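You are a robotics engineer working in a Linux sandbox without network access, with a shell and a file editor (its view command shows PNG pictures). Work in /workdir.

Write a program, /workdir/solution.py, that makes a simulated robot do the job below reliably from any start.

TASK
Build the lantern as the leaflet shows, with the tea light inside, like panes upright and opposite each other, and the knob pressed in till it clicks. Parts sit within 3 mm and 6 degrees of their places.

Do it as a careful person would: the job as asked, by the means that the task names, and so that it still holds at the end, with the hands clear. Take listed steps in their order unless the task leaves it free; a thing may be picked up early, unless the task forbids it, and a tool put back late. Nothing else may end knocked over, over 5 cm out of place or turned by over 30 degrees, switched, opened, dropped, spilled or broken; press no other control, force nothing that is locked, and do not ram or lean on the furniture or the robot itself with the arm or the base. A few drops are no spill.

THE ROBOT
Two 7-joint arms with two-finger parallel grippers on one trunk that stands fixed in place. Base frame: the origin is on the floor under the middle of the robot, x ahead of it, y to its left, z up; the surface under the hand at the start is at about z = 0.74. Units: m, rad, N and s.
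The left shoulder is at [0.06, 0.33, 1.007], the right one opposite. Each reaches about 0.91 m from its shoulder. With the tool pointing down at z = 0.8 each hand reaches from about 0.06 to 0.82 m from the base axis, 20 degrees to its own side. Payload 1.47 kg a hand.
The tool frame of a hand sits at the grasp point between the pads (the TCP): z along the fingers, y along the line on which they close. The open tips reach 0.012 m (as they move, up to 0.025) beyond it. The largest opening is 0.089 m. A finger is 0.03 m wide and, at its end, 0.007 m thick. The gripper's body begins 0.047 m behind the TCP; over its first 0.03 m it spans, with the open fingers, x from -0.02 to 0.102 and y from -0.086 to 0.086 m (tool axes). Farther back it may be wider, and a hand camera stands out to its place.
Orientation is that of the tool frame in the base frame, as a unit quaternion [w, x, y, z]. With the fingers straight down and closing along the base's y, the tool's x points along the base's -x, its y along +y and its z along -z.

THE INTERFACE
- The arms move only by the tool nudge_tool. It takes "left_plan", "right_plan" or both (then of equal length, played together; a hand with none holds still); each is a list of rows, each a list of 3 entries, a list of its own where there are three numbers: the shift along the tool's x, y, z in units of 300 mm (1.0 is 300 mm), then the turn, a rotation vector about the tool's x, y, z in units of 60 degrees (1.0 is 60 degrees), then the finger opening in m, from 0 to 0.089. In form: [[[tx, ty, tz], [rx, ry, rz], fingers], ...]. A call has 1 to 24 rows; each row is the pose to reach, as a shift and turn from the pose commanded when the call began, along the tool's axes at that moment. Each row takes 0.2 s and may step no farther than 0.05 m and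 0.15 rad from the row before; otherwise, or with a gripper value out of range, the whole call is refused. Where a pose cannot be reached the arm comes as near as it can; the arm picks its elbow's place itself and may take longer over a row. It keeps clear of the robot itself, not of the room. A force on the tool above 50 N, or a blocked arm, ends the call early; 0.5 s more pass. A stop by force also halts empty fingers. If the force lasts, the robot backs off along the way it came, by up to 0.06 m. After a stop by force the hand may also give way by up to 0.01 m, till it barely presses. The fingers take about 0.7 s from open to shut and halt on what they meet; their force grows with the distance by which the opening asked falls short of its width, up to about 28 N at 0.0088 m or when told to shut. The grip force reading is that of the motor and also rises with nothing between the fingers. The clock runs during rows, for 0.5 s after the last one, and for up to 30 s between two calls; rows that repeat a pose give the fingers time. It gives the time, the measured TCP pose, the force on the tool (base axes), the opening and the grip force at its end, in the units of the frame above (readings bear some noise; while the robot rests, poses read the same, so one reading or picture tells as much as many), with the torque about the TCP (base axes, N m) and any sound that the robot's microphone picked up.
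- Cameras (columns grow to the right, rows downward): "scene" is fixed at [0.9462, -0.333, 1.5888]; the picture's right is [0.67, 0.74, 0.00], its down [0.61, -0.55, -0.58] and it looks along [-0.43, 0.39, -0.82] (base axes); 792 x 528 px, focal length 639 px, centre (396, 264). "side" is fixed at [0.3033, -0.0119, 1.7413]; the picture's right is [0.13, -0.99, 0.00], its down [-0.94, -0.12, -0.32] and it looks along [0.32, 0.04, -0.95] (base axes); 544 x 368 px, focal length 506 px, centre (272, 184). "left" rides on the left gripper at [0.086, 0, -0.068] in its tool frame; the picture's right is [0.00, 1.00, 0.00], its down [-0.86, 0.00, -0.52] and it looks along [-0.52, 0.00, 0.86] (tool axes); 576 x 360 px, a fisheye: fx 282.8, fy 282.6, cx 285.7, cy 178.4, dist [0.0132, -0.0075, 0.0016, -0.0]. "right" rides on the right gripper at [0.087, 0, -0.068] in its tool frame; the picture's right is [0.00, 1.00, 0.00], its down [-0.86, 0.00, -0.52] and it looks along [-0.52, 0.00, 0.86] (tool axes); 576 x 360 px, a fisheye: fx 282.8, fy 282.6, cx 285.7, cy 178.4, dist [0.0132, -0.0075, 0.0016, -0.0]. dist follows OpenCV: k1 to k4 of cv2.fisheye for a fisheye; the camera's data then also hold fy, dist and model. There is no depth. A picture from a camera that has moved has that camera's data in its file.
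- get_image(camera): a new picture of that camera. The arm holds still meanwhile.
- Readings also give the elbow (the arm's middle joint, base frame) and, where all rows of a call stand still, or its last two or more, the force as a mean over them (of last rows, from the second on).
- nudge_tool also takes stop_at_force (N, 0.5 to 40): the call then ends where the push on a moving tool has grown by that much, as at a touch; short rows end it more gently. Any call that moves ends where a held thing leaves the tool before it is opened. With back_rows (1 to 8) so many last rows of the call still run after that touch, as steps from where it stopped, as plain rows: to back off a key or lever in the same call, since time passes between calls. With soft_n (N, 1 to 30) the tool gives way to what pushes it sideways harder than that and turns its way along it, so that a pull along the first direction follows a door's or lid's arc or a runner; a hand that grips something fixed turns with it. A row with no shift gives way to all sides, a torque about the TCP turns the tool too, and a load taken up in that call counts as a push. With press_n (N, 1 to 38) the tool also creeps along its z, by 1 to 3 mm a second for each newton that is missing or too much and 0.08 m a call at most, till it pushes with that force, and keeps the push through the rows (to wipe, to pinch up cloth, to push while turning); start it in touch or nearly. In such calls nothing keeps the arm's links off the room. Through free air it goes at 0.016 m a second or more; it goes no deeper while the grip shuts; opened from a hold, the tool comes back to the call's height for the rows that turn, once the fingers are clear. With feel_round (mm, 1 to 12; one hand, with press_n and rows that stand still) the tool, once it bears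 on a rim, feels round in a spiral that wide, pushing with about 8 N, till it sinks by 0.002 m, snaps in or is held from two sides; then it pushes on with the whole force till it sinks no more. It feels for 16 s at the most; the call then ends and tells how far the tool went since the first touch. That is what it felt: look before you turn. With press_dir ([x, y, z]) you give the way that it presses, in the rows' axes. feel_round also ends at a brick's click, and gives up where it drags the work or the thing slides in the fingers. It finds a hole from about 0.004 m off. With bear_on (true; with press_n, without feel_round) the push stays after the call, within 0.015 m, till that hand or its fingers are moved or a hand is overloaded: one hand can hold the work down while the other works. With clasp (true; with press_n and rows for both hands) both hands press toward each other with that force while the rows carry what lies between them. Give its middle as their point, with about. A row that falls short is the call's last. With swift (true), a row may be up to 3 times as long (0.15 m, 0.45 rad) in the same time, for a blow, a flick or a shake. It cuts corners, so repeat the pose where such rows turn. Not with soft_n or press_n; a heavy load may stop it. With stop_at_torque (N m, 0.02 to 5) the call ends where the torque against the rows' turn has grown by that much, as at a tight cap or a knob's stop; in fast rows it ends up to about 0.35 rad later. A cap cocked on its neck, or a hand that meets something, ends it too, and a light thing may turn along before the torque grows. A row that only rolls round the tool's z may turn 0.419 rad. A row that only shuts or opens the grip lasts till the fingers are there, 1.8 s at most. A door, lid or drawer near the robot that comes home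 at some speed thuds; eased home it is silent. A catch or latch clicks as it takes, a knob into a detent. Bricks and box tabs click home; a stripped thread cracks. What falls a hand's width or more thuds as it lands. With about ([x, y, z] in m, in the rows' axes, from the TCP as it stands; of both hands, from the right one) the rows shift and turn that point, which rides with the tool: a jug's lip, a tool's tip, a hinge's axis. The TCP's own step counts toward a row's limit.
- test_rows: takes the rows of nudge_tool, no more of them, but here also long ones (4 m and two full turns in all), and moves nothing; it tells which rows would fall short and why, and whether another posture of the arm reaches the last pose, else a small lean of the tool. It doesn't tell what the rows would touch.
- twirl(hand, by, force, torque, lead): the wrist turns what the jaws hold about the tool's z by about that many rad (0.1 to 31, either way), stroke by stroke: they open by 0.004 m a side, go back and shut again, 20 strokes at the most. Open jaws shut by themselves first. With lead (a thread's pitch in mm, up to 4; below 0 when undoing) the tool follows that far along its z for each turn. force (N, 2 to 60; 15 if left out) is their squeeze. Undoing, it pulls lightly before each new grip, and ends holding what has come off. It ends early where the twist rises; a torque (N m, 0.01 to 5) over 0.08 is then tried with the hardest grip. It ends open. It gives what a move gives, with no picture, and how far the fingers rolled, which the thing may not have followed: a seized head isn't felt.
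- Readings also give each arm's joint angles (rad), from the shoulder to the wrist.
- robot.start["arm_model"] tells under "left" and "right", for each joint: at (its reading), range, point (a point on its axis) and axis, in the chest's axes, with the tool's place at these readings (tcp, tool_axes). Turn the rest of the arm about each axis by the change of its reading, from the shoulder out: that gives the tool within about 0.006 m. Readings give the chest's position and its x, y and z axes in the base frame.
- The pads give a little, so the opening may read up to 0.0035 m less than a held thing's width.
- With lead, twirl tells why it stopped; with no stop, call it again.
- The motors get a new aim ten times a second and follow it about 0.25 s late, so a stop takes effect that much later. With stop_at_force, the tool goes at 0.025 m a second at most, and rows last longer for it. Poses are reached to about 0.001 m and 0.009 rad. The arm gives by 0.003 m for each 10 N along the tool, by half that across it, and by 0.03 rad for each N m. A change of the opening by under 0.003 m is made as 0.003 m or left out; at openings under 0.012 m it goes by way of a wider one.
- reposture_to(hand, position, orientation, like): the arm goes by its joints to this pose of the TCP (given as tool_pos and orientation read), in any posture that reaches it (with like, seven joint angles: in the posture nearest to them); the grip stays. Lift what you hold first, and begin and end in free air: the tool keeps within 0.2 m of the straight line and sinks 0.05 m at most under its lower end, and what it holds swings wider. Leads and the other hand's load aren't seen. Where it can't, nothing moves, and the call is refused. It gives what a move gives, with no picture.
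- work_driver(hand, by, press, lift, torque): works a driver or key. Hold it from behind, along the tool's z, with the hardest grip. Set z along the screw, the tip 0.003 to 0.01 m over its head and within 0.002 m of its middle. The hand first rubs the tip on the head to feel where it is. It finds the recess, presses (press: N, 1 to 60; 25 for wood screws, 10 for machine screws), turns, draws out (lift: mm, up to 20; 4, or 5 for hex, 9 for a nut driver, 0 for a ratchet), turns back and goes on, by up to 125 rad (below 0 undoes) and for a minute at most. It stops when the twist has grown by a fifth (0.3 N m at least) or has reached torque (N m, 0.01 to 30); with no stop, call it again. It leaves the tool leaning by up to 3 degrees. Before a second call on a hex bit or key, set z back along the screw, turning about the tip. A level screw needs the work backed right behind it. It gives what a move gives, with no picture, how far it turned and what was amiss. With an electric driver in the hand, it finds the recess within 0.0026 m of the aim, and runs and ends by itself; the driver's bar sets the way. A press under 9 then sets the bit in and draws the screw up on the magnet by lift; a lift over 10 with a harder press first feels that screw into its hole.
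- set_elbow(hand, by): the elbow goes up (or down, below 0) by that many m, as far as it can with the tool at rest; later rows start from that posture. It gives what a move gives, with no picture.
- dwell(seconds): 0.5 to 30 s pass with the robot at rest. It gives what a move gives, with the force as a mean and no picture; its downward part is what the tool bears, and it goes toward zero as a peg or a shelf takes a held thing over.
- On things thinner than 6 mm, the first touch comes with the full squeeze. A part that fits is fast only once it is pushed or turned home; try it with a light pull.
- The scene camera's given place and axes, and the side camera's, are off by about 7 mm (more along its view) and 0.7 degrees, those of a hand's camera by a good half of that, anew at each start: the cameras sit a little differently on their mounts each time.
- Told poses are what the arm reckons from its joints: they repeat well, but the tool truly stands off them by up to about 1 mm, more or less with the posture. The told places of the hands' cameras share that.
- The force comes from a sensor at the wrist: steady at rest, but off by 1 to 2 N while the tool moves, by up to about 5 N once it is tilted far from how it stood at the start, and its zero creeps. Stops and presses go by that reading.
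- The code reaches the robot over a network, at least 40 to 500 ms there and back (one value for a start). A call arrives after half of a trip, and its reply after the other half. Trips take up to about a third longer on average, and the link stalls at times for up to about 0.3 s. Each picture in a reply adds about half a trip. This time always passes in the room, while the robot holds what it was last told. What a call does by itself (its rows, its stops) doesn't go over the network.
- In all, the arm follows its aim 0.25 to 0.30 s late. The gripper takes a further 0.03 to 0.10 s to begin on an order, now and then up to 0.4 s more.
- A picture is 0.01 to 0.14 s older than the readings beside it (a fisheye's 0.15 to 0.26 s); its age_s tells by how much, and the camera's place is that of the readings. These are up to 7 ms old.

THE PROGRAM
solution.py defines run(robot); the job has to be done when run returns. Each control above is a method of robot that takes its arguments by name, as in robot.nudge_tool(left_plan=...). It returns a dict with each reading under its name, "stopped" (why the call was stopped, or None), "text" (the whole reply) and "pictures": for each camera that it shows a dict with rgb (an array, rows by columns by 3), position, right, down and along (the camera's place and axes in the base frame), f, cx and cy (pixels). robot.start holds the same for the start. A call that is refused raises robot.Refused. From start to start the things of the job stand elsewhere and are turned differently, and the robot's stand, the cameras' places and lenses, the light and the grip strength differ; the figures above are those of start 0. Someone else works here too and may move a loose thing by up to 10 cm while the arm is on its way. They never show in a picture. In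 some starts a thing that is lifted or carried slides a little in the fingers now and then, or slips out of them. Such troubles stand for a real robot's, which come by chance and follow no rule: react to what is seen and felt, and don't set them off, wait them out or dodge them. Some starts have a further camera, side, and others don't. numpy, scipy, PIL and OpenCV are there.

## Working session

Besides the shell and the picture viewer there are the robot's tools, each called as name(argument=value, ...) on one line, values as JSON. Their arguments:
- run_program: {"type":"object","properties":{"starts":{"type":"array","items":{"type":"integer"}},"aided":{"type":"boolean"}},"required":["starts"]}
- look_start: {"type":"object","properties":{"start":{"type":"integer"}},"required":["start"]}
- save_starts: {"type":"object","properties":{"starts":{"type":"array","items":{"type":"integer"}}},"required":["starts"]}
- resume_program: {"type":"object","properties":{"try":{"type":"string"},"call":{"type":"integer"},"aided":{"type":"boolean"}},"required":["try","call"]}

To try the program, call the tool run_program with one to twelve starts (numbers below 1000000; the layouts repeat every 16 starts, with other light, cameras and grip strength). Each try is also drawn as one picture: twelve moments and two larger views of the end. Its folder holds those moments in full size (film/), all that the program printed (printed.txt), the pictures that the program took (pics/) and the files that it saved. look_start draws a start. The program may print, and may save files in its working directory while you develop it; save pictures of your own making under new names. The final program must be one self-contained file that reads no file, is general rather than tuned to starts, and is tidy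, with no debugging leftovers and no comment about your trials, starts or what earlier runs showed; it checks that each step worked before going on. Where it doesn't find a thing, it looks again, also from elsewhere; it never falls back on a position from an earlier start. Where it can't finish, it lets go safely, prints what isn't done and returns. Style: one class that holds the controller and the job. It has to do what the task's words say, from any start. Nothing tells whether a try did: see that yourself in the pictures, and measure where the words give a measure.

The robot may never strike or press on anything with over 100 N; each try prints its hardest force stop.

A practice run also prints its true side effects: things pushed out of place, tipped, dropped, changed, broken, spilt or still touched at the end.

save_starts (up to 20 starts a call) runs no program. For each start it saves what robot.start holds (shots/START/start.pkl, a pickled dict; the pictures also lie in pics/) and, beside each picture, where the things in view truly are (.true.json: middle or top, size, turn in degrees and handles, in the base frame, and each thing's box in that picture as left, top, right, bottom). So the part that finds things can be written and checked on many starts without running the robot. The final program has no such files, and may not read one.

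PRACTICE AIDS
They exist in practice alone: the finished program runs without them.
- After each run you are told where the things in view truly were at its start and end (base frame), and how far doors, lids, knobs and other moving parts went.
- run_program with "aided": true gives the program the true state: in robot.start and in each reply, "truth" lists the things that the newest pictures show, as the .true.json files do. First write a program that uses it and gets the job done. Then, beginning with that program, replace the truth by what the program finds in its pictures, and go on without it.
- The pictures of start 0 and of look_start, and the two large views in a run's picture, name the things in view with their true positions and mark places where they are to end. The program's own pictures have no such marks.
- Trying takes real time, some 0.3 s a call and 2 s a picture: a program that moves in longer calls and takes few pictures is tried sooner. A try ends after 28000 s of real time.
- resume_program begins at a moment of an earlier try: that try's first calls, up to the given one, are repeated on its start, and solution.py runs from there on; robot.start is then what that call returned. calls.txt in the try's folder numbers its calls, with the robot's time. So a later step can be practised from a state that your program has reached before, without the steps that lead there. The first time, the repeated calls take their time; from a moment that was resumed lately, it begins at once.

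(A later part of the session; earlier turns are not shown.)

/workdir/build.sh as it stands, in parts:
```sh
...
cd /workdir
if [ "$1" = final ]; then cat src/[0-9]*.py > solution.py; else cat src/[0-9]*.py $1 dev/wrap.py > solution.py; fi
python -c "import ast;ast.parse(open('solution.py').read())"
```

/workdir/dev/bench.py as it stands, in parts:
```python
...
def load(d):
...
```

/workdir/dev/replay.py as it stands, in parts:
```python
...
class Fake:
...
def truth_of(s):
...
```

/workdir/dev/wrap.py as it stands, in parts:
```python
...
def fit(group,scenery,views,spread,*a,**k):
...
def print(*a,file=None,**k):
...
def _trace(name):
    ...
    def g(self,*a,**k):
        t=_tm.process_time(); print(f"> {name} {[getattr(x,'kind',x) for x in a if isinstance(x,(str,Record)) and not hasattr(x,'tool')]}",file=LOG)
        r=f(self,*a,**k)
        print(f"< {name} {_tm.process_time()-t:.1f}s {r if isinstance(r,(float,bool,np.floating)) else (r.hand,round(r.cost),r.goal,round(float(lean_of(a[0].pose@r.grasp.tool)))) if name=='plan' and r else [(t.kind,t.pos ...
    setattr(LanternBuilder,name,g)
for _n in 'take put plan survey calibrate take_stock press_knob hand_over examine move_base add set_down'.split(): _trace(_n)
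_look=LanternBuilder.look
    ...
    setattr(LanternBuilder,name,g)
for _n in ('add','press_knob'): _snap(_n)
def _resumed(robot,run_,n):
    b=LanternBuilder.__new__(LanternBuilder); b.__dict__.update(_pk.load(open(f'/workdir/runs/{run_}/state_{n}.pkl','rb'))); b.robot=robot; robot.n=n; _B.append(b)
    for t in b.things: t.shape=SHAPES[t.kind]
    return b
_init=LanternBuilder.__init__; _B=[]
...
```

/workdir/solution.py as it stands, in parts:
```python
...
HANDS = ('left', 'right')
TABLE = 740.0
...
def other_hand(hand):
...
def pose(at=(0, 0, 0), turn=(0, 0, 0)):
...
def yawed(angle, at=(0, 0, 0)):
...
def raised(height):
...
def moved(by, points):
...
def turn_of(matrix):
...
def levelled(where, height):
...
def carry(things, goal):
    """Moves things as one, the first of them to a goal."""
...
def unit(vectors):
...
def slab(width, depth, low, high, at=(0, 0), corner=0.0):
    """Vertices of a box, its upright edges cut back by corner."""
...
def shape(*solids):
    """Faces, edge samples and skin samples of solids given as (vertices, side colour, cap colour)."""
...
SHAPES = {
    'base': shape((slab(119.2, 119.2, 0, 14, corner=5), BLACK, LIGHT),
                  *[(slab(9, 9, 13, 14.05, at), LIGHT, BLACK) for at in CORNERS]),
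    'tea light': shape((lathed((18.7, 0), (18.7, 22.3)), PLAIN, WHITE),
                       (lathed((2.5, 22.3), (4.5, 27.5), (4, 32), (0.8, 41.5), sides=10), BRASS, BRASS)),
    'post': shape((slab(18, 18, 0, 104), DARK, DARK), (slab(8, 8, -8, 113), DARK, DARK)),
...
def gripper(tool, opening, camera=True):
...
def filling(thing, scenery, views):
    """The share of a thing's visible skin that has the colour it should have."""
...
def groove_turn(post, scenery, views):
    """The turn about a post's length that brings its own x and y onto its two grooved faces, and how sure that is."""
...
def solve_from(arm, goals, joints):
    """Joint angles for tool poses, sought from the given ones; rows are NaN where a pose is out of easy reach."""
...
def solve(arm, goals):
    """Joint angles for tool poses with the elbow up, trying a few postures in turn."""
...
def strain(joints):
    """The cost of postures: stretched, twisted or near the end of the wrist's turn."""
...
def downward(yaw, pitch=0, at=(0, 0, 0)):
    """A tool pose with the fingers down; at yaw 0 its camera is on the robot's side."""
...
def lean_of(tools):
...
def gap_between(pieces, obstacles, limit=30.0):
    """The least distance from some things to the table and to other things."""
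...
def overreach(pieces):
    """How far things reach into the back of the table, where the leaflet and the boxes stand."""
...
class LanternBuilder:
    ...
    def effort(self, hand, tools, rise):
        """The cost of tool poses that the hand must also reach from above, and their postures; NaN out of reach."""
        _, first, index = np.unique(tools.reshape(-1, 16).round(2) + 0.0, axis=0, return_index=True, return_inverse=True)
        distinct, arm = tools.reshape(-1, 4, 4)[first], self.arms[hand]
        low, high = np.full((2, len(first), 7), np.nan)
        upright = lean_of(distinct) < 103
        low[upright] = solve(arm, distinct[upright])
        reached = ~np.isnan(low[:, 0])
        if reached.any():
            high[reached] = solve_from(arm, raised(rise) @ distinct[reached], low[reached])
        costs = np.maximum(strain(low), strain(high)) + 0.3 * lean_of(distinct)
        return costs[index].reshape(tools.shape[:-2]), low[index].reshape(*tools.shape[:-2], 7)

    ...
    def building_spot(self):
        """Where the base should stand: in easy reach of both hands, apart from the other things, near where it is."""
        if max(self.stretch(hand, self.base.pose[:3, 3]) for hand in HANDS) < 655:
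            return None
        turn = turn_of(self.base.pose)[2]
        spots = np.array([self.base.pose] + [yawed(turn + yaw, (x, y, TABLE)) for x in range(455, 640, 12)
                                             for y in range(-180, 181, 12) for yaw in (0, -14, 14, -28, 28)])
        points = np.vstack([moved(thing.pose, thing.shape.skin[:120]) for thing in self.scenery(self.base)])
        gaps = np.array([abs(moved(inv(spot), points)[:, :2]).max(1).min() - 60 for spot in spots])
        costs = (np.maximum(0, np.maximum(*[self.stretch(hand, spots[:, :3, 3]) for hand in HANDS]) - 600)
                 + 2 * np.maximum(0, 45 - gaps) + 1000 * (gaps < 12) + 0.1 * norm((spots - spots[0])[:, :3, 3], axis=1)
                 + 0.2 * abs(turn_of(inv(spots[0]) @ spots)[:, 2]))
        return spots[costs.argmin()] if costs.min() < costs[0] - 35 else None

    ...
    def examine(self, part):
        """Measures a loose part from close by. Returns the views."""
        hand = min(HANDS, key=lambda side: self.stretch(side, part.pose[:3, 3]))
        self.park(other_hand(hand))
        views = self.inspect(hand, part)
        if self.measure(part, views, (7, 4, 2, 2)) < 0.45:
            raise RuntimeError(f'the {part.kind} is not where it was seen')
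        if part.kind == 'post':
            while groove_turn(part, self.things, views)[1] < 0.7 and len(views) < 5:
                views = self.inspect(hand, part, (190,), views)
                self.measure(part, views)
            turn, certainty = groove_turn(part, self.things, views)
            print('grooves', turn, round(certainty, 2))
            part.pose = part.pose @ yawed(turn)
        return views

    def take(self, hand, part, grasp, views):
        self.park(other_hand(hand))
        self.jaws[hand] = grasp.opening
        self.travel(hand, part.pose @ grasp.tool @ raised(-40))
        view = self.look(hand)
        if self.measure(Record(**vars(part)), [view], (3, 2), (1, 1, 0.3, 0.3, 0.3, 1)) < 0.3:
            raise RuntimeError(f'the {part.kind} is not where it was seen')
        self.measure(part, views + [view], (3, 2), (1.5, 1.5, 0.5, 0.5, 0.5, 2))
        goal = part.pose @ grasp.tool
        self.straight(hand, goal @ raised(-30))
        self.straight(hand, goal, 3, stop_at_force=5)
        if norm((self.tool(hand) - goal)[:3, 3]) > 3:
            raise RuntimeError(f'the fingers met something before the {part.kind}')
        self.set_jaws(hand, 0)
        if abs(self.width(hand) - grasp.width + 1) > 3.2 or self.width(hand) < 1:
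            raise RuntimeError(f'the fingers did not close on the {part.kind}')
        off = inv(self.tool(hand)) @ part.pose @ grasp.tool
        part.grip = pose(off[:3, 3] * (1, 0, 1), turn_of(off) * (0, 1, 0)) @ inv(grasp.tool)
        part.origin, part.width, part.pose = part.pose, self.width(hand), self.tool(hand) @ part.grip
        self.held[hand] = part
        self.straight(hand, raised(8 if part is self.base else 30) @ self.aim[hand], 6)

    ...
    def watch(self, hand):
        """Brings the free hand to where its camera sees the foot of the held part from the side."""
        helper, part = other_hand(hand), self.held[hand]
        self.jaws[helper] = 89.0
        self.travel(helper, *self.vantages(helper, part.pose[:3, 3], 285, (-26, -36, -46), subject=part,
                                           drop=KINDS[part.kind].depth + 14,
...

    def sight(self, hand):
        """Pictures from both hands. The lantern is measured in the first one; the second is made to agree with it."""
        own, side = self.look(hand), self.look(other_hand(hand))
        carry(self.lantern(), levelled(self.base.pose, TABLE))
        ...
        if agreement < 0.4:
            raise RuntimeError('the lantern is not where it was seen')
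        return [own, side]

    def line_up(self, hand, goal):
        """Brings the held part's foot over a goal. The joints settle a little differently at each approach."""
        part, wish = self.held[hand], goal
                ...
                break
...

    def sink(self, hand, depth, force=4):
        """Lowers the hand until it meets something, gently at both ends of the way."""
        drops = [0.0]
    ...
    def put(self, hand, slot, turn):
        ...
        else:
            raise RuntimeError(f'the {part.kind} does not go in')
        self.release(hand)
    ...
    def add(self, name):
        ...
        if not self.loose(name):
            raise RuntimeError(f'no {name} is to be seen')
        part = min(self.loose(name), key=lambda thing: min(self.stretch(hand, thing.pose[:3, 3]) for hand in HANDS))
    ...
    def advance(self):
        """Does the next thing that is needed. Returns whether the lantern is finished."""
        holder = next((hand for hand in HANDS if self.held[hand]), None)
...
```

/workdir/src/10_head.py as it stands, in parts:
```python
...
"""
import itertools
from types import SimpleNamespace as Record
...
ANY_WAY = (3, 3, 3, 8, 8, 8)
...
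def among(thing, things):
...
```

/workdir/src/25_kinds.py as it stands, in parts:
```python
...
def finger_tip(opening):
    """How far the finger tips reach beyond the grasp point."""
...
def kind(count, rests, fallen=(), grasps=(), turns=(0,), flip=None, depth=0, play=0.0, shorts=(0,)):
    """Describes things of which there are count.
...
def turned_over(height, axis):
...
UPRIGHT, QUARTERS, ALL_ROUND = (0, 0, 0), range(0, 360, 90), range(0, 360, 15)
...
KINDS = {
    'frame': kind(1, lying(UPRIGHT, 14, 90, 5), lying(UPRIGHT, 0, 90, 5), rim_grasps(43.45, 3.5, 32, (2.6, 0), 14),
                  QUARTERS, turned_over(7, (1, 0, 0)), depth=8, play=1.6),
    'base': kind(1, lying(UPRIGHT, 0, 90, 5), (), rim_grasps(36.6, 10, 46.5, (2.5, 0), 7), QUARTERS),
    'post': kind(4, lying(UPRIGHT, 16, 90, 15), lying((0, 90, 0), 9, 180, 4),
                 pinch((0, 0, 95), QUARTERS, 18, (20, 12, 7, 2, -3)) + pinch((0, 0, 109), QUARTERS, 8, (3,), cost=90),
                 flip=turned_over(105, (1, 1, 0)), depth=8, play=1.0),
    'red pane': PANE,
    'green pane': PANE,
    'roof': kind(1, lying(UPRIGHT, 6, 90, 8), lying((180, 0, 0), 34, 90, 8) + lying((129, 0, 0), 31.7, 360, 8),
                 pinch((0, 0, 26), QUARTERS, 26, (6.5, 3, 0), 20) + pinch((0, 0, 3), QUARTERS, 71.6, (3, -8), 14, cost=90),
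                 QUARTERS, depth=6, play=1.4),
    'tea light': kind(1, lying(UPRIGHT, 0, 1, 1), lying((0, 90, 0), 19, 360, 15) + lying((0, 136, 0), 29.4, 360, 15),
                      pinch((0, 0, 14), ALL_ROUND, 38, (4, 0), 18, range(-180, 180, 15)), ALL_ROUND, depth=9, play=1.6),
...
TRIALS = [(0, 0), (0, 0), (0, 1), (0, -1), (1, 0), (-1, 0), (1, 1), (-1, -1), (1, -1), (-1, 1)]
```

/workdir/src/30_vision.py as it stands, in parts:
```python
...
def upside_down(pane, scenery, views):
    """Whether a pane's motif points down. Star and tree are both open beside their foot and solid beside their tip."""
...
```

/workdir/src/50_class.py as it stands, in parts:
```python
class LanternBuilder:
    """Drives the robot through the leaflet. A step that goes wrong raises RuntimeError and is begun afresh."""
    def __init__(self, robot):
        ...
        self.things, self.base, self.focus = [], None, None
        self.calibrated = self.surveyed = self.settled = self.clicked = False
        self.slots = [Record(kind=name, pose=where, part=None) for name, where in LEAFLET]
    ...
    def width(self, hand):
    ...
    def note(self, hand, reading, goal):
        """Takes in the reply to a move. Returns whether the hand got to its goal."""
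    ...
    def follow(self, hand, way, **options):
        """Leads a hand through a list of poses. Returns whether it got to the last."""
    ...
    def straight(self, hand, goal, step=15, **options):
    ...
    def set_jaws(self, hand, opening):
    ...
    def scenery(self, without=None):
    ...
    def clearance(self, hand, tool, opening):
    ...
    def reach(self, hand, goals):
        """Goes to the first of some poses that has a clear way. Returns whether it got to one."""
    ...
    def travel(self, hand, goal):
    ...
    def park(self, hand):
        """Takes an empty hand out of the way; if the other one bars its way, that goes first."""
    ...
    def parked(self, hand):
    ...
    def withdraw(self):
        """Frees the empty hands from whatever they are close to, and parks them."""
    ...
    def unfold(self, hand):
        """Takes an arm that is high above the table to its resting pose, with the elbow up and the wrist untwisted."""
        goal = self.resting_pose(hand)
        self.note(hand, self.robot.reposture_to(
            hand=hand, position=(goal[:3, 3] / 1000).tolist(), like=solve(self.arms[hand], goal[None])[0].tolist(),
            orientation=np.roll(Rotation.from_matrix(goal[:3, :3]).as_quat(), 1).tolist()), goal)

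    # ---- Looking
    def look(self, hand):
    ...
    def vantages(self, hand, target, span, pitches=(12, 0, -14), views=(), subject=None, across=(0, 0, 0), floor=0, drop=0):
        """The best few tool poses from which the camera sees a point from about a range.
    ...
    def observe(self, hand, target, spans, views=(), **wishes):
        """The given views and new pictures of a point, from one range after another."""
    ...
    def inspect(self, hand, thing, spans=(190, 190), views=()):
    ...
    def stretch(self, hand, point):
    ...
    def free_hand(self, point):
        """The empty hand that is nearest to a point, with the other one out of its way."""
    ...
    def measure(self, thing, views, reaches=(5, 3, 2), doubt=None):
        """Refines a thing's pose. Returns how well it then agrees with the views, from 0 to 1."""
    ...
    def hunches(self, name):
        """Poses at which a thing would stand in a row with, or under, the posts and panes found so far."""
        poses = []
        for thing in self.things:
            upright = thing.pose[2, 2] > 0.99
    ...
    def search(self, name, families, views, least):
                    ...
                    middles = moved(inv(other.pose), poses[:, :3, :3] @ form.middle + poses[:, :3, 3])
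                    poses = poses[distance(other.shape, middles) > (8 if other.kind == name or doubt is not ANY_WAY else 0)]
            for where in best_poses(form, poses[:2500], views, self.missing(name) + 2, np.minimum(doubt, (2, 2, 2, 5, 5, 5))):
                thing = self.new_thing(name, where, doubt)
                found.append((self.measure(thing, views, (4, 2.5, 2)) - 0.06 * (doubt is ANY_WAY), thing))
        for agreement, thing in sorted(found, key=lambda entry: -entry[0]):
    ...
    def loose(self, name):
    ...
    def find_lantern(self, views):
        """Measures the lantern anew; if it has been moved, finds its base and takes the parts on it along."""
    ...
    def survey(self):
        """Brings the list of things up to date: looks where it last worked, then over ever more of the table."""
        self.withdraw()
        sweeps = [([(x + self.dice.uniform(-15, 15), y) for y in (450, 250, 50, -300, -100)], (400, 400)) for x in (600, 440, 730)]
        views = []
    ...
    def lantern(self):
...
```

```bash
cd /workdir && sed -i 's/lying((0, 136, 0), 29.4, 360, 15)/lying((0, 133, 0), 28.9, 360, 15)/; s/lying((129, 0, 0), 31.7, 360, 8)/lying((129, 0, 0), 31.5, 360, 8)/' src/25_kinds.py && cat > src/60_job.py <<'E'

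    # ---- Knowing the lantern

    def open_slots(self):
        """The empty slots of the leaflet's first unfinished step."""
        empty = [slot for slot in self.slots if slot.part is None]
        return [slot for slot in empty if slot.kind == empty[0].kind]

    def bearers(self, slot):
        under = {'red pane': 'post', 'green pane': 'post', 'frame': 'post', 'roof': 'frame', 'knob': 'roof'}.get(slot.kind)
        return [other for other in self.slots if other.kind == under and other.part and norm((other.pose - slot.pose)[:2, 3]) < 65]

    def seat(self, slot):
        """The pose for a slot, taken from the tops of the parts that it will touch."""
        bearers = self.bearers(slot)
        if not bearers:
            return self.base.pose @ slot.pose
        corners = np.array(slab(12, 12, *[bearers[0].part.shape.high[2]] * 2))
        nominal = np.vstack([moved(self.base.pose @ other.pose, corners) for other in bearers])
        actual = np.vstack([moved(other.part.pose, corners) for other in bearers])
        a, b = ((points - points.mean(0)) @ (1, 1j, 0) for points in (nominal, actual))
        shift = pose(actual.mean(0) * (1, 1, 0)) @ yawed(np.angle(b @ a.conj(), deg=True)) @ pose(-nominal.mean(0) * (1, 1, 0))
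        return shift @ self.base.pose @ slot.pose

    def sitting(self, part, slot):
        """A part's pose, turned as its slot has it, if it sits there; the knob may still want pressing. Else None."""
        spec, slack = KINDS[part.kind], 3 if part.kind == 'knob' else 1
        for flip, turn in itertools.product(spec.flips, spec.turns):
            where = part.pose @ flip @ yawed(turn)
            off = inv(self.base.pose @ slot.pose) @ where
            if (norm(off[:2, 3]) < 4.5 and abs(off[2, 3]) < 3.5 * slack
                    and norm(turn_of(off)[:2]) < 3.5 * slack and abs(turn_of(off)[2]) < 9):
                return where
        return None

    def confirm_lantern(self, views):
        """Empties the slots of parts that have been upset. Those that others have shut in stay as they are."""
        filled = [slot for slot in self.slots if slot.part is not None]
        for slot in filled[-1:] if self.slots[-3].part else filled[1:]:
            trial, others = Record(**vars(slot.part)), self.scenery(slot.part)
            share, shown = filling(trial, others, views)
            if shown > 0.2 and share < 0.3:
                slot.part, self.things = None, others
            elif slot.kind == 'post' and fit([trial], others, views, (0.3, 0.3, 0.3, 3, 3, 0.5), (8, 4, 2), axes=trial.pose) > 0.55:
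                if self.sitting(trial, slot) is None:
                    slot.part.pose, slot.part.doubt, slot.part = trial.pose, ANY_WAY, None

    # ---- Choosing grasps

    def effort(self, hand, tools, rise):
        """The cost of tool poses that the hand must also reach from above, and their postures; NaN out of reach."""
        _, first, index = np.unique(tools.reshape(-1, 16).round(2) + 0.0, axis=0, return_index=True, return_inverse=True)
        distinct, arm = tools.reshape(-1, 4, 4)[first], self.arms[hand]
        low, high = np.full((2, len(first), 7), np.nan)
        upright = lean_of(distinct) < 103
        low[upright] = solve(arm, distinct[upright])
        reached = ~np.isnan(low[:, 0])
        if reached.any():
            high[reached] = solve_from(arm, raised(rise) @ distinct[reached], low[reached])
        costs = np.maximum(strain(low), strain(high)) + 0.3 * lean_of(distinct)
        return costs[index].reshape(tools.shape[:-2]), low[index].reshape(*tools.shape[:-2], 7)

    def crowding(self, part, tool, grasp, opening):
        """The cost of having the hand on a part, shut and open, among the other things."""
        obstacles, pieces = self.scenery(part), gripper(tool, opening)
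        if gap_between(gripper(tool, grasp.width), [], 1) < 0.1 or gap_between(pieces, obstacles, 1) < 0.6:
            return np.inf
        gap = min(gap_between(gripper(tool @ raised(-back), opening), obstacles, 8) for back in (7, 22, 40))
        return 6 * (8 - gap) + 2 * overreach(pieces) if gap > 0.5 else np.inf

    def plan(self, part, errands):
        """The best hand, grasp and errand for a part, or None. Each errand has a goal and a cost."""
        spec, options = KINDS[part.kind], []
        goals, tolls = np.array([errand.goal for errand in errands]), np.array([errand.cost for errand in errands])
        grasps = [Record(start=part.pose @ flip, **vars(grasp)) for flip in spec.flips for grasp in spec.grasps
                  if lean_of(part.pose @ flip @ grasp.tool) < 64]
        for hand in HANDS if grasps else ():
            pick, first = self.effort(hand, np.array([grasp.start @ grasp.tool for grasp in grasps]), 45)
            place, second = self.effort(hand, goals[:, None] @ np.array([grasp.tool for grasp in grasps]), spec.depth + 20)
            costs = pick + place + tolls[:, None] + [grasp.cost for grasp in grasps] + 1.5 * abs(first - second).max(2)
            options += [(costs[g, k], hand, g, k) for g, k in np.argwhere(np.isfinite(costs))]
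        best, at_pick = None, {}
        for cost, hand, g, k in sorted(options):
            if best is not None and cost >= best.cost:
                break
            grasp, tool = grasps[k], grasps[k].start @ grasps[k].tool
            if k not in at_pick:
                fits = part is self.base or gap_between(gripper(tool, grasp.opening), [part], 2) > 0.5
                at_pick[k] = self.crowding(part, tool, grasp, grasp.opening) if fits else np.inf
            cost += at_pick[k]
            if cost < (best.cost if best else np.inf):
                cost += self.crowding(part, goals[g] @ grasp.tool, grasp, grasp.width + 9)
            if cost < (best.cost if best else np.inf):
                best = Record(cost=cost, hand=hand, grasp=grasp, errand=errands[g])
        return best

    def errands_to(self, slots, turns):
        return [Record(slot=slot, turn=turn, short=short, cost=short, goal=raised(short) @ self.seat(slot) @ yawed(turn))
                for slot in slots for turn in turns for short in KINDS[slot.kind].shorts]

    def detours(self, part, errands):
        """Errands that lay a part on a bare stretch of the table, where it can be taken in a better way."""
        spots = np.array([(x, y) for x in range(460, 700, 15) for y in range(-300, 301, 15)])
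        points = np.vstack([moved(thing.pose, thing.shape.skin[:120])[:, :2] for thing in self.scenery(part)])
        spot = spots[(np.minimum(norm(spots[:, None] - points, axis=2).min(1), 130) - 0.15 * norm(spots - (540, 0), axis=1)).argmax()]
        spec, result = KINDS[part.kind], []
        lows = [(turn, height) for turn, height in spec.rests + spec.fallen if moved(turn, part.shape.skin)[:, 2].min() + height < TABLE + 1]
        for turn, height in lows[::len(lows) // 14 + 1]:
            goal = pose((*(spot - moved(turn, part.shape.middle)[:2]), height)) @ turn
            onward = self.plan(Record(**{**vars(part), 'pose': goal}), errands)
            result += [Record(slot=None, goal=goal, cost=onward.cost if onward else 900 - 300 * turn[2, 2])]
        return result

    def building_spot(self):
        """Where the base should stand: in easy reach of both hands, apart from the other things, near where it is."""
        if max(self.stretch(hand, self.base.pose[:3, 3]) for hand in HANDS) < 655:
            return None
        turn = turn_of(self.base.pose)[2]
        spots = np.array([self.base.pose] + [yawed(turn + yaw, (x, y, TABLE)) for x in range(455, 640, 12)
                                             for y in range(-180, 181, 12) for yaw in (0, -14, 14, -28, 28)])
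        points = np.vstack([moved(thing.pose, thing.shape.skin[:120]) for thing in self.scenery(self.base)])
        gaps = np.array([abs(moved(inv(spot), points)[:, :2]).max(1).min() - 60 for spot in spots])
        costs = (np.maximum(0, np.maximum(*[self.stretch(hand, spots[:, :3, 3]) for hand in HANDS]) - 600)
                 + 2 * np.maximum(0, 45 - gaps) + 1000 * (gaps < 12) + 0.1 * norm((spots - spots[0])[:, :3, 3], axis=1)
                 + 0.2 * abs(turn_of(inv(spots[0]) @ spots)[:, 2]))
        return spots[costs.argmin()] if costs.min() < costs[0] - 35 else None

    # ---- Taking

    def examine(self, part):
        """Measures a loose part from close by, and sees which way round it is. Returns the views."""
        self.focus = part.pose[:2, 3]
        hand = self.free_hand(self.focus)
        views = self.inspect(hand, part, (190,) * (4 if part.doubt is ANY_WAY else 2))
        if self.measure(part, views, (7, 4, 2, 2)) < 0.45:
            self.things = self.things if part is self.base else self.scenery(part)
            raise RuntimeError(f'the {part.kind} is not where it was seen')
        gap = moved(part.pose, part.shape.skin)[:, 2].min() - TABLE
        part.pose = raised(-gap * (gap < 2)) @ part.pose
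        if part.kind.endswith('pane') and upside_down(part, self.things, views):
            part.pose = part.pose @ turned_over(104, (1, 0, 0))
        if part.kind == 'post':
            for _ in range(3):
                if groove_turn(part, self.things, views)[1] < 0.7:
                    views = self.inspect(hand, part, (190,), views)
                    self.measure(part, views)
            part.pose = part.pose @ yawed(groove_turn(part, self.things, views)[0])
        return views

    def take(self, part, choice, views):
        hand, grasp, part.pose = choice.hand, choice.grasp, choice.grasp.start
        self.park(other_hand(hand))
        self.jaws[hand] = grasp.opening
        self.travel(hand, part.pose @ grasp.tool @ raised(-40))
        view = self.look(hand)
        if self.measure(Record(**vars(part)), [view], (3, 2), (1, 1, 0.3, 0.3, 0.3, 1)) < 0.3:
            raise RuntimeError(f'the {part.kind} is not where it was seen')
        self.measure(part, views + [view], (3, 2), (1.5, 1.5, 0.5, 0.5, 0.5, 2))
        goal = part.pose @ grasp.tool
        self.straight(hand, goal @ raised(-30))
        shut, spread = (gap_between(gripper(goal, opening), []) for opening in (grasp.width, grasp.opening))
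        if shut < 1.4:
            self.straight(hand, goal, 3, stop_at_force=5)
            self.sink(hand, spread + 3, 3)
            self.straight(hand, raised(spread - shut + 0.3) @ self.aim[hand])
        else:
            self.straight(hand, goal, 3, stop_at_force=5)
        if norm((self.tool(hand) - goal)[:3, 3]) > 3:
            raise RuntimeError(f'the fingers met something before the {part.kind}')
        self.set_jaws(hand, 0)
        if abs(self.width(hand) - grasp.width + 1) > 3.2 or self.width(hand) < 1:
            self.set_jaws(hand, grasp.opening)
            raise RuntimeError(f'the fingers did not close on the {part.kind}')
        off = inv(self.tool(hand)) @ part.pose @ grasp.tool
        part.grip = pose(off[:3, 3] * (1, 0, 1), turn_of(off) * (0, 1, 0)) @ inv(grasp.tool)
        part.origin, part.width, part.pose = part.pose, self.width(hand), self.tool(hand) @ part.grip
        self.held[hand], self.errand, self.clicked = part, choice.errand, False
        rise = next((rise for rise in range(35, 140, 10) if self.clearance(hand, raised(rise) @ goal, 0) > 12), 35)
        self.straight(hand, raised(rise) @ self.aim[hand], 6)

    def fetch(self, slots):
        """Takes up a part for one of some slots: to put it there or, if no grasp allows that, to bring it nearer to that."""
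        name = slots[0].kind
        if not self.loose(name):
            raise RuntimeError(f'no {name} is to be seen')
        part = min(self.loose(name), key=lambda thing: (thing.doubt is not ANY_WAY, norm((thing.pose - self.base.pose)[:2, 3])))
        views = self.examine(part)
        for slot in slots:
            if self.sitting(part, slot) is not None:
                part.pose, slot.part = self.sitting(part, slot), part
                return
        errands = self.errands_to(slots, KINDS[name].turns)
        choice = self.plan(part, errands)
        if choice is None and name == 'post':
            choice = self.plan(part, self.errands_to(slots, QUARTERS))
        choice = choice or self.plan(part, self.detours(part, errands))
        if choice is None:
            raise RuntimeError(f'the {name} cannot be grasped')
        self.take(part, choice, views)

    def settle_base(self):
        """Takes up the base if it should stand elsewhere."""
        spot = self.building_spot()
        if spot is not None:
            views = self.examine(self.base)
            choice = self.plan(self.base, [Record(slot=None, goal=spot @ yawed(turn), cost=turn and 40) for turn in QUARTERS])
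            if choice is not None:
                return self.take(self.base, choice, views)
        self.settled = True

    # ---- Putting

    def watch(self, hand):
        """Brings the free hand to where its camera sees the foot of the held part from the side."""
        helper, part = other_hand(hand), self.held[hand]
        self.jaws[helper] = 89.0
        self.reach(helper, self.vantages(helper, part.pose[:3, 3], 285, (-26, -36, -46), subject=part,
                                         drop=KINDS[part.kind].depth + 20, across=part.pose[:3, 0] if part.kind.endswith('pane')
                                         else np.cross(self.tool(hand)[:3, 1], (0, 0, 1))))

    def sight(self, hand):
        """Pictures from both hands. The lantern is measured in the first one; the second is made to agree with it."""
        own, side, group = self.look(hand), self.look(other_hand(hand)), self.lantern()
        carry(group, levelled(self.base.pose, TABLE))
        before = self.base.pose
        first = fit(group, self.things, [own], (2, 2, 0.7, 0.1, 0.1, 1.5), (6, 3, 2), axes=before)
        carry(group, self.base.pose if first > 0.3 else before)
        before = self.base.pose
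        second = fit(group, self.things, [side], (3, 3, 1.5, 0.3, 0.3, 1.5), (8, 4, 2, 2), axes=before)
        carry(group + [side], before)
        if max(first, second) < 0.42:
            raise RuntimeError('the lantern is not where it was seen')
        return [own, side] if second > 0.35 and not self.parked(other_hand(hand)) else [own]

    def gauge(self, hand, slot):
        """Measures the parts that will bear the held one, and how that lies in the fingers: it may have slid or swung."""
        views, part, tool = self.sight(hand), self.held[hand], self.tool(hand)
        for bearer in self.bearers(slot):
            fit([bearer.part], self.things, views, (0.5, 0.5, 0.1, 0.3, 0.3, 1), (3, 2), axes=bearer.part.pose)
        axes = tool @ pose((0, 0, 15), (0, np.degrees(np.arctan2(-tool[2, 0], -tool[2, 2])), 0))
        others, marks = self.scenery(part), []
        for slide, swing in itertools.product((0, 7, 14), (0, -9, 9)):
            trial = Record(**{**vars(part), 'pose': axes @ pose((0, 0, slide), (0, swing, 0)) @ inv(axes) @ part.pose})
            support = fit([trial], others, views, (1, 0.4, 5, 0.4, 2, 0.4), (10, 5, 2, 2), axes=axes)
            marks.append((support - 0.1 * bool(slide or swing), trial.pose))
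            if marks[-1][0] > 0.62:
                break
        part.pose = max(marks, key=lambda mark: mark[0])[1]
        part.grip = inv(tool) @ part.pose

    def line_up(self, hand, goal):
        """Brings the held part's foot over a goal. The joints settle a little differently at each approach."""
        part, wish = self.held[hand], goal
        self.straight(hand, wish @ inv(part.grip), 5)
        for allowed in (0.35, 0.4, 0.45, 0.5, 0.6):
            miss = (goal - part.pose)[:3, 3] * (1, 1, 0)
            if norm(miss) < allowed:
                break
            wish = pose(0.5 * miss) @ wish
            self.follow(hand, [raised(rise) @ wish @ inv(part.grip) for rise in (5, 5, 0, 0)])

    def sink(self, hand, depth, force):
        """Lowers the hand until it meets something, gently at both ends of the way."""
        drops = [0.0]
        while drops[-1] < depth:
            drops.append(drops[-1] + (5 if 12 < drops[-1] < depth - 18 else 1.3))
        self.follow(hand, [raised(-drop) @ self.aim[hand] for drop in drops[1:]], stop_at_force=force)

    def press(self, hand, forces):
        """Pushes straight down with one force after another until the knob clicks, keeping the hand in its place; then eases off."""
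        start = self.tool(hand)
        for force in [*forces, 2]:
            if force == 2 or not self.clicked:
                back = pose((start - self.tool(hand))[:3, 3] * (1, 1, 0))
                self.follow(hand, [back @ self.aim[hand]] * 6, press_n=force, press_dir=(-self.aim[hand][2, :3]).tolist())

    def insert(self, hand, errand, goal):
        """Lowers the held part from just over its seat. Returns whether it went in."""
        part, depth = self.held[hand], KINDS[errand.slot.kind].depth
        if part.kind == 'knob':
            self.sink(hand, depth + 5, 3)
            self.press(hand, (6, 11))
            self.gauge(hand, errand.slot)
            off = (inv(self.slots[-2].part.pose) @ part.pose)[:3, 3] - (0, 0, SHAPES['roof'].high[2])
            return self.clicked or norm(off[:2]) + off[2] < 6
        self.sink(hand, depth + 3 - (errand.short or -6), 4 if errand.short else 8)
        print('height', round((part.pose - goal)[2, 3] - errand.short, 1))
        return (part.pose - goal)[2, 3] - errand.short < min(4.5, 0.55 * depth)

    def release(self, hand):
        part, self.held[hand] = self.held[hand], None
        self.set_jaws(hand, min(89, part.width + 10))
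        self.straight(hand, self.aim[hand] @ raised(-40), 8)

    def put(self, hand, errand):
        """Puts the held part into its slot and checks that it sits there."""
        part, slot = self.held[hand], errand.slot
        spec = KINDS[part.kind]
        self.travel(hand, raised(spec.depth + 20) @ self.seat(slot) @ yawed(errand.turn) @ inv(part.grip))
        self.watch(hand)
        for trial in TRIALS:
            self.gauge(hand, slot)
            goal, aside = self.seat(slot) @ yawed(errand.turn), unit(self.tool(hand)[:3, 1] * (1, 1, 0))
            shift = spec.play * (trial[0] * np.cross(aside, (0, 0, 1)) + trial[1] * aside)
            self.line_up(hand, pose(shift) @ raised(spec.depth + 3) @ goal)
            if self.insert(hand, errand, goal):
                break
            self.straight(hand, raised(max(5, spec.depth + 6 - (part.pose - goal)[2, 3])) @ self.aim[hand], 8)
        else:
            raise RuntimeError(f'the {part.kind} does not go in')
        part.pose, part.doubt = raised(4 * (part.kind == 'knob' and not self.clicked)) @ goal, ANY_WAY
        self.release(hand)
        views = self.sight(hand)
        agreement = self.measure(part, views, (5, 3, 2), (0.5, 0.5, 2, 0.7, 0.7, 1))
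        print('placed', part.kind, round(agreement, 2), (inv(self.base.pose @ slot.pose) @ part.pose)[:3, 3].round(1))
        if agreement > 0.35 and self.sitting(part, slot) is not None:
            part.pose, slot.part = self.sitting(part, slot), part
            self.confirm_lantern(views)

    def set_down(self, hand, goal):
        """Puts the held part on the table or back where it was taken from."""
        part = self.held[hand]
        self.travel(hand, raised(28) @ goal @ inv(part.grip))
        for trial in TRIALS[:6]:
            self.line_up(hand, pose((*trial, 0)) @ raised(22) @ goal)
            self.sink(hand, 28, 4)
            if (part.pose - goal)[2, 3] < 6:
                break
        self.release(hand)
        part.doubt = part.doubt if part is self.base else ANY_WAY
        if part is self.base:
            self.examine(part)
            self.settled = True

    def press_knob(self):
        """Presses on the knob with the shut fingers, ever harder, until it clicks."""
        knob = self.slots[-1].part
        over = moved(knob.pose, (0, 0, knob.shape.high[2] + finger_tip(0) + 12))
        tools = np.array([downward(yaw, 0, over) for yaw in range(0, 360, 20)])
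        costs = np.nan_to_num([self.effort(hand, tools, 20)[0] for hand in HANDS], nan=1e9)
        side, k = np.unravel_index(costs.argmin(), costs.shape)
        hand = HANDS[side]
        self.park(other_hand(hand))
        self.jaws[hand] = 0.0
        self.travel(hand, tools[k])
        self.sight(hand)
        self.straight(hand, pose((moved(knob.pose, (0, 0, knob.shape.high[2])) - over) * (1, 1, 0)) @ tools[k])
        self.sink(hand, 19, 3)
        if self.reading['stopped']:
            self.press(hand, (9, 15, 21, 27, 33, 38))
        self.straight(hand, raised(40) @ self.aim[hand], 8)
        if not self.clicked:
            raise RuntimeError('the knob has not clicked')

    # ---- The job

    def advance(self):
        """Does the next thing that is needed."""
        holder, slots = next((hand for hand in HANDS if self.held[hand]), None), self.open_slots()
        if not self.surveyed:
            self.survey()
        elif holder and self.errand.slot is None:
            self.set_down(holder, self.errand.goal)
        elif holder and among(self.errand.slot, slots):
            self.put(holder, self.errand)
        elif holder:
            self.set_down(holder, self.held[holder].origin)
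        elif not self.settled:
            self.settle_base()
        elif slots:
            self.fetch(slots)
        elif not self.clicked:
            self.press_knob()
        else:
            self.check()

    def check(self):
        """Looks the finished lantern over from a few sides."""
        middle = moved(self.base.pose, (0, 0, 130))
        views = self.observe(self.free_hand(middle), middle, (260, 260, 260), pitches=(0, -14, -28))
        self.find_lantern(views)
        self.confirm_lantern(views)
        self.finished = not self.open_slots()

    def stand_back(self):
        """Puts down what is held and takes both hands away."""
        for hand in HANDS:
            try:
                if self.held[hand]:
                    self.set_down(hand, self.held[hand].origin)
                self.withdraw()
            except (RuntimeError, self.robot.Refused) as trouble:
                print(f'While standing back: {trouble}.')

    def build(self):
        setbacks = [0] * (len(self.slots) + 1)
        for _ in range(120):
            done = len(self.lantern()) - 1
            if self.finished or setbacks[done] > 7:
                break
            try:
                self.advance()
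            except (RuntimeError, self.robot.Refused) as trouble:
                print(f'Setback: {trouble}.')
                setbacks[done] += 1
                self.surveyed = False
                for part in filter(None, self.held.values()):
                    if setbacks[done] % 3 == 0:
                        self.errand = Record(slot=None, goal=part.origin)
        self.stand_back()
        undone = [slot.kind for slot in self.slots if slot.part is None] + ['click of the knob'] * (not self.clicked)
        print(f"Not done: {', '.join(undone)}." if undone else 'The lantern is built.')


def run(robot):
    LanternBuilder(robot).build()
E
python - <<'E'
def sub(p,pairs):
    s=open(p).read()
    for a,b in pairs:
        assert s.count(a)==1,(p,a,s.count(a))
        s=s.replace(a,b)
    open(p,'w').write(s)
sub('src/50_class.py',[("self.settled = self.clicked = False","self.settled = self.clicked = self.finished = False"),
('''        self.withdraw()
        sweeps''','''        for hand in HANDS if self.focus is None else ():
            self.unfold(hand)
        self.withdraw()
        sweeps''')])
sub('dev/wrap.py',[("'take put plan survey calibrate take_stock press_knob hand_over examine move_base add set_down'","'take put plan survey calibrate take_stock press_knob examine settle_base fetch set_down check detours find_lantern'"),
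("('add','press_knob')","('fetch','press_knob')"),
("[getattr(x,'kind',x) for x in a if isinstance(x,(str,Record)) and not hasattr(x,'tool')]","[getattr(x,'kind',x) for x in [y[0] if isinstance(y,list) and y and name=='fetch' else getattr(y,'slot',y) for y in a] if isinstance(x,str) or hasattr(x,'kind')]"),
("(r.hand,round(r.cost),r.goal,round(float(lean_of(a[0].pose@r.grasp.tool))))","(r.hand,round(r.cost),r.grasp.width,getattr(r.errand,'turn',0),getattr(r.errand,'short',0),round(float(lean_of(r.grasp.start@r.grasp.tool))),round(float(lean_of(r.errand.goal@r.grasp.tool))))"),
("    for t in b.things: t.shape=SHAPES[t.kind]\n","    for t in b.things: t.shape=SHAPES[t.kind]; t.doubt=ANY_WAY if t.doubt==ANY_WAY else t.doubt\n"),
])
E
sed -i 's/doubt is not ANY_WAY/doubt != ANY_WAY/g; s/doubt is ANY_WAY/doubt == ANY_WAY/g' src/*.py; ./build.sh && cat dev/bench.py dev/t7.py; python -m pyflakes solution.py 2>&1 | head
```

```text
from replay import *
def load(d):
    S=pickle.load(open(d+'/survey.pkl','rb')) if os.path.exists(d+'/survey.pkl') else None
    if S: b,V=views_of(d,S['mount'],S['views']); views=[V[n] for n in S['views']]
    else:
        C=calls(d); N=[n for n,c in enumerate(C) if c[0]=='get_image'][:20]; N=N[:10]+N[10:15:2]+N[15:20:2]
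        b,V=calibrated(d,N); views=[V[n] for n in N]
    T=from_truth([t for v in views for t in v.truth or []])
    return b,views,T
def judge(b,T):
    out=[]
    for t in T:
        c=[x for x in b.things if x.kind==t.kind and norm(moved(x.pose,x.shape.middle)-moved(t.pose,t.shape.middle))<(12 if 'block' in t.kind else 6)]
        if not c: out.append('MISS '+t.kind)
        else: t.q=getattr(c[0],'q',0)
    for x in b.things:
        if not any(x.kind==t.kind and norm(moved(x.pose,x.shape.middle)-moved(t.pose,t.shape.middle))<(12 if 'block' in t.kind else 6) for t in T): out.append('FALSE %s %s'%(x.kind,x.pose[:3,3].round()))
    return out
if __name__=='__main__':
    _m=LanternBuilder.measure
    def measure(self,thing,*a,**k):
        thing.q=_m(self,thing,*a,**k); return thing.q
    LanternBuilder.measure=measure
    for d in sys.argv[1:] or sorted(glob.glob('runs/013_*'))+['runs/012_start3','runs/012_start10','runs/011_start3']:
        b,views,T=load(d); t0=time.time(); b.take_stock(views)
        qs={}
        for x in b.things: qs.setdefault(x.kind,[]).append(round(float(getattr(x,'q',0)),2))
        print(d[5:],round(time.time()-t0),judge(b,T),' '.join(f"{k[:6]}{min(v)}" for k,v in qs.items() if k!='frame rest'),flush=True)
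from replay import *
for s in map(int,sys.argv[1:]):
    st=pickle.load(open(f'shots/{s}/start.pkl','rb')); b=LanternBuilder(Fake(st))
    b.things=truth_of(s)
    for t in b.things:
        t.doubt=None
        if t.kind=='knob': pass
    P=[t for t in b.things if t.kind=='post']
    b.base=[t for t in b.things if t.kind=='base'][0]
    spot=b.building_spot(); out=f'{s}: base {b.base.pose[:2,3].round()} -> {None if spot is None else spot[:2,3].round()} '
    if spot is not None:
        c=b.plan(b.base,[spot@yawed(t) for t in QUARTERS]); out+=f'({c.hand[0]}{c.cost:.0f}) ' if c else 'NONE '; b.base.pose=spot
    t0=time.time()
    for sl in b.slots:
        name=sl.kind
        if not b.loose(name): out+=f' {name}:unseen'; part=b.new_thing(name,None,None); c=None
        else:
            part=min(b.loose(name),key=lambda thing:min(b.stretch(h,thing.pose[:3,3]) for h in HANDS)); c=1
        ways=[(x,t) for x in b.slots if x.kind==name and x.part is None for t in KINDS[name].turns]
        goals=[b.seat(x)[0]@yawed(t) for x,t in ways]
        if c:
            c=b.plan(part,goals)
            out+=f' {name[:2]}:'+(f'{c.hand[0]}{c.cost:.0f}/{lean_of(part.pose@c.grasp.tool):.0f}' if c else 'NONE')
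        x=ways[c.goal if c else 0][0]; x.part=part; part.pose=b.base.pose@x.pose
    print(out,f'{time.time()-t0:.0f}s',flush=True)
python3.13: No module named pyflakes
```

```bash
cd /workdir && cat > dev/ed.py <<'E'
def sub(p,pairs):
    p='/workdir/'+p; s=open(p).read()
    for a,b in pairs:
        assert s.count(a)==1,(p,a,s.count(a))
        s=s.replace(a,b)
    open(p,'w').write(s)
E
cd dev && python - <<'E'
from ed import sub
sub('src/50_class.py',[('''        for hand in HANDS if self.focus is None else ():
            self.unfold(hand)
''',''),
('''        self.note(hand, self.robot.reposture_to(
            hand=hand, position=(goal[:3, 3] / 1000).tolist(), like=solve(self.arms[hand], goal[None])[0].tolist(),
            orientation=np.roll(Rotation.from_matrix(goal[:3, :3]).as_quat(), 1).tolist()), goal)
''','''        with contextlib.suppress(self.robot.Refused):
            self.note(hand, self.robot.reposture_to(
                hand=hand, position=(goal[:3, 3] / 1000).tolist(), like=solve(self.arms[hand], goal[None])[0].tolist(),
                orientation=np.roll(Rotation.from_matrix(goal[:3, :3]).as_quat(), 1).tolist()), goal)
'''),
('''        """Poses at which a thing would stand in a row with, or under, the posts and panes found so far."""
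        poses = []
''','''        """Poses at which a thing would be in its slot, or in a row with or under the posts and panes found so far."""
        poses = [self.base.pose @ slot.pose for slot in self.open_slots() if self.base and slot.kind == name]
'''),
("            if frame.doubt != ANY_WAY and not among(frame, known):","            if abs(frame.pose[2, 3] - TABLE - 14) < 3 and not among(frame, known):"),
])
sub('src/10_head.py',[("import itertools","import contextlib\nimport itertools")])
sub('src/60_job.py',[("        setbacks = [0] *","        for hand in HANDS:\n            self.unfold(hand)\n        setbacks = [0] *"),
("key=lambda thing: (thing.doubt != ANY_WAY, norm((thing.pose - self.base.pose)[:2, 3])))","key=lambda thing: norm((thing.pose - self.base.pose)[:2, 3]) / (3 if thing.doubt == ANY_WAY else 1))")])
sub('dev/t7.py',[("c=b.plan(b.base,[spot@yawed(t) for t in QUARTERS])","c=b.plan(b.base,[Record(goal=spot@yawed(t),cost=t and 40) for t in QUARTERS])"),
('''        ways=[(x,t) for x in b.slots if x.kind==name and x.part is None for t in KINDS[name].turns]
        goals=[b.seat(x)[0]@yawed(t) for x,t in ways]
''','''        goals=b.errands_to(b.open_slots(),KINDS[name].turns)
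'''),("x=ways[c.goal if c else 0][0]","x=(c.errand if c else goals[0]).slot"),
("f'{c.hand[0]}{c.cost:.0f}/{lean_of(part.pose@c.grasp.tool):.0f}'","f'{c.hand[0]}{c.cost:.0f}/{lean_of(c.grasp.start@c.grasp.tool):.0f}/{c.grasp.width:.0f}'")])
E
cd .. && ./build.sh && (python dev/bench.py > /tmp/bench.txt 2>&1 &) ; python dev/t7.py 0 1 2 3 4 5 6 7 8 9 10 11 12 13 14 15; sleep 45; cat /tmp/bench.txt
```

```text
0: base [594.  35.] -> None  te:l1/0/38 po:l1/0/18 po:l1/0/18 po:l1/0/18 po:l3/0/18 re:r24/0/3 re:l33/10/3 gr:r23/0/3 gr:r27/0/3 fr:l1/0/32 ro:l1/0/26 kn:l98/1/18 10s
1: base [512.  87.] -> None  te:l1/0/38 po:l1/0/18 po:l0/0/18 po:l3/0/18 po:l1/0/18 re:l26/0/3 re:l30/10/3 gr:r26/0/3 gr:r31/10/3 fr:l1/0/32 ro:r1/0/26 kn:l54/1/18 7s
2: base [623.   4.] -> None  te:l2/0/38 po:l1/0/18 po:l1/0/18 po:l4/0/18 po:l8/10/18 re:r24/0/3 re:r37/10/3 gr:r23/0/3 gr:r30/10/3 fr:r1/0/32 ro:l1/0/26 kn:l55/1/18 9s
3: base [479. -47.] -> None  te:l1/0/38 po:l1/0/18 po:l1/0/18 po:l1/0/18 po:l3/0/18 re:r23/0/3 re:l30/10/3 gr:r23/0/3 gr:r23/0/3 fr:l2/0/32 ro:r1/0/26 kn:l56/1/18 9s
4: base [477. 169.] -> None  te:l2/0/38 po:l1/0/18 po:l1/0/18 po:l2/0/18 po:l2/0/18 re:r23/0/3 re:r24/0/3 gr:r23/0/3 gr:l24/0/3 fr:l1/0/32 ro:l1/0/26 kn:l63/9/18 7s
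5: base [520.  33.] -> None  te:r1/0/38 po:l1/0/18 po:l1/0/18 po:l5/0/18 po:l7/0/18 re:r23/0/3 re:r23/0/3 gr:r23/0/3 gr:r24/0/3 fr:l1/0/32 ro:r1/0/26 kn:l56/1/18 9s
6: base [517.   6.] -> None  te:l1/0/38 po:l1/0/18 po:l1/0/18 po:l3/0/18 po:l6/0/18 re:r23/0/3 re:r23/0/3 gr:r24/0/3 gr:r24/0/3 fr:l1/0/32 ro:l1/0/26 kn:NONE 10s
7: base [554. -28.] -> None  te:l1/0/38 po:l1/0/18 po:l1/0/18 po:l1/0/18 po:l6/0/18 re:r24/0/3 re:r24/0/3 gr:r23/0/3 gr:r23/0/3 fr:l1/0/32 ro:r1/0/26 kn:l57/1/18 8s
8: base [562.  26.] -> None  te:l0/0/38 po:l1/0/18 po:l1/0/18 po:l2/0/18 po:l2/0/18 re:r24/0/3 re:r25/0/3 gr:r23/0/3 gr:r23/0/3 fr:l1/0/32 ro:r1/0/26 kn:l57/1/18 10s
9: base [551. -69.] -> None  te:l152/15/38 po:l1/0/18 po:l1/0/18 po:l2/0/18 po:l3/0/18 re:r23/0/3 re:r23/0/3 gr:r23/0/3 gr:r28/0/3 fr:l1/0/32 ro:r1/0/26 kn:l69/9/18 9s
10: base [701. -18.] -> [455. -84.] (r2)  te:l0/0/38 po:l1/0/18 po:l1/0/18 po:l2/0/18 po:l2/0/18 re:r22/0/3 re:r23/0/3 gr:r24/0/3 gr:r24/0/3 fr:l1/0/32 ro:l0/0/26 kn:l54/1/18 10s
11: base [498.  58.] -> None  te:r0/0/38 po:l1/0/18 po:l1/0/18 po:l3/0/18 po:l1/0/18 re:r24/0/3 re:r24/0/3 gr:r23/0/3 gr:r23/0/3 fr:l1/0/32 ro:r1/0/26 kn:l54/1/18 10s
12: base [461. -65.] -> None  te:r2/0/38 po:l1/0/18 po:l1/0/18 po:l1/0/18 po:l3/0/18 re:r24/0/3 re:r24/0/3 gr:r23/0/3 gr:r23/0/3 fr:l1/0/32 ro:r1/0/26 kn:l54/1/18 9s
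13: base [522.  43.] -> None  te:l1/0/38 po:l1/0/18 po:l1/0/18 po:l3/0/18 po:l2/0/18 re:r23/0/3 re:r23/0/3 gr:r24/0/3 gr:r24/0/3 fr:r1/0/32 ro:r1/0/26 kn:l55/1/18 11s
14: base [678.   6.] -> [527. -36.] (l1)  te:l0/0/38 po:l1/0/18 po:l1/0/18 po:l2/0/18 po:l2/0/18 re:r24/0/3 re:r24/0/3 gr:r23/0/3 gr:r23/0/3 fr:l1/0/32 ro:r1/0/26 kn:l54/1/18 8s
15: base [549. 171.] -> [479.  96.] (l0)  te:r1/0/38 po:l1/0/18 po:l1/0/18 po:l4/0/18 po:l6/0/18 re:l29/0/3 re:r31/10/3 gr:r23/0/3 gr:r27/0/3 fr:l1/0/32 ro:r1/0/26 kn:l55/1/18 8s
013_start36 20 [] frame0.95 base0.94 post0.88 red pa0.87 green 0.89 roof0.87 tea li0.91 knob0.88 post b0.85 pane b0.84
013_start37 21 [] frame0.94 base0.94 post0.81 red pa0.91 green 0.85 roof0.95 tea li0.97 knob0.77 post b0.89 pane b0.7
013_start38 24 [] frame0.93 base0.97 post0.88 red pa0.9 green 0.88 roof0.84 tea li0.89 knob0.86 post b0.86 pane b0.74
013_start39 24 [] frame0.96 base0.88 post0.77 red pa0.87 green 0.85 roof0.85 tea li0.92 knob0.62 post b0.81 pane b0.78
013_start40 23 [] frame0.95 base0.97 post0.95 red pa0.92 green 0.92 roof0.88 tea li0.97 knob0.83 post b0.87 pane b0.79
013_start41 22 [] frame0.88 base0.93 post0.83 red pa0.84 green 0.84 roof0.82 tea li0.97 knob0.66 post b0.85 pane b0.75
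013_start43 19 [] frame0.92 base0.9 post0.91 red pa0.82 green 0.85 roof0.76 tea li0.88 knob0.74 post b0.87 pane b0.77
013_start44 18 [] frame0.87 base0.94 post0.82 red pa0.76 green 0.78 roof0.72 tea li0.9 knob0.65 post b0.9 pane b0.7
```

```bash
cd /workdir && sleep 100; tail -7 /tmp/bench.txt | cut -c1-60; cat > dev/t8.py <<'E'
from replay import *
s=6
st=pickle.load(open(f'shots/{s}/start.pkl','rb')); b=LanternBuilder(Fake(st)); b.things=truth_of(s)
for t in b.things: print(t.kind,t.pose[:3,3].round(),t.t['yaw'],end='; ')
print(); print([(t.kind,t.pose[:3,3].round()) for t in truth_of(9) if t.kind in('tea light','post block')])
E
python dev/t8.py
```

```text
013_start45 17 [] frame0.92 base0.92 post0.83 red pa0.91 gre
013_start46 18 [] frame0.91 base0.94 post0.73 red pa0.83 gre
013_start47 18 [] frame0.94 base0.96 post0.86 red pa0.74 gre
013_start48 17 [] frame0.96 base0.96 post0.76 red pa0.94 gre
012_start3 15 [] frame0.98 base0.79 post0.9 red pa0.77 green
012_start10 18 [] frame0.91 base0.99 post0.86 red pa0.93 gre
011_start3 15 [] frame0.96 base0.84 post0.9 red pa0.71 green
base [517.   6. 740.] 50.0; post [657. 167. 756.] 99.0; post [666. 115. 756.] -171.0; post [674.  64. 756.] 99.0; post [682.  12. 756.] -171.0; tea light [649. 265. 739.] -172.0; red pane [ 664. -216.  745.] 4.0; green pane [ 670. -316.  745.] 4.0; red pane [ 667. -266.  745.] 4.0; green pane [ 673. -366.  745.] 4.0; frame [520. 184. 754.] -77.0; roof [ 484. -154.  746.] -107.0; knob [706.  31. 745.] 31.0; frame rest [520. 184. 740.] -77.0; post block [674.  64. 740.] -81.0; pane block [ 668. -290.  740.] -86.0; 
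[('tea light', array([801., 176., 739.]))]
```

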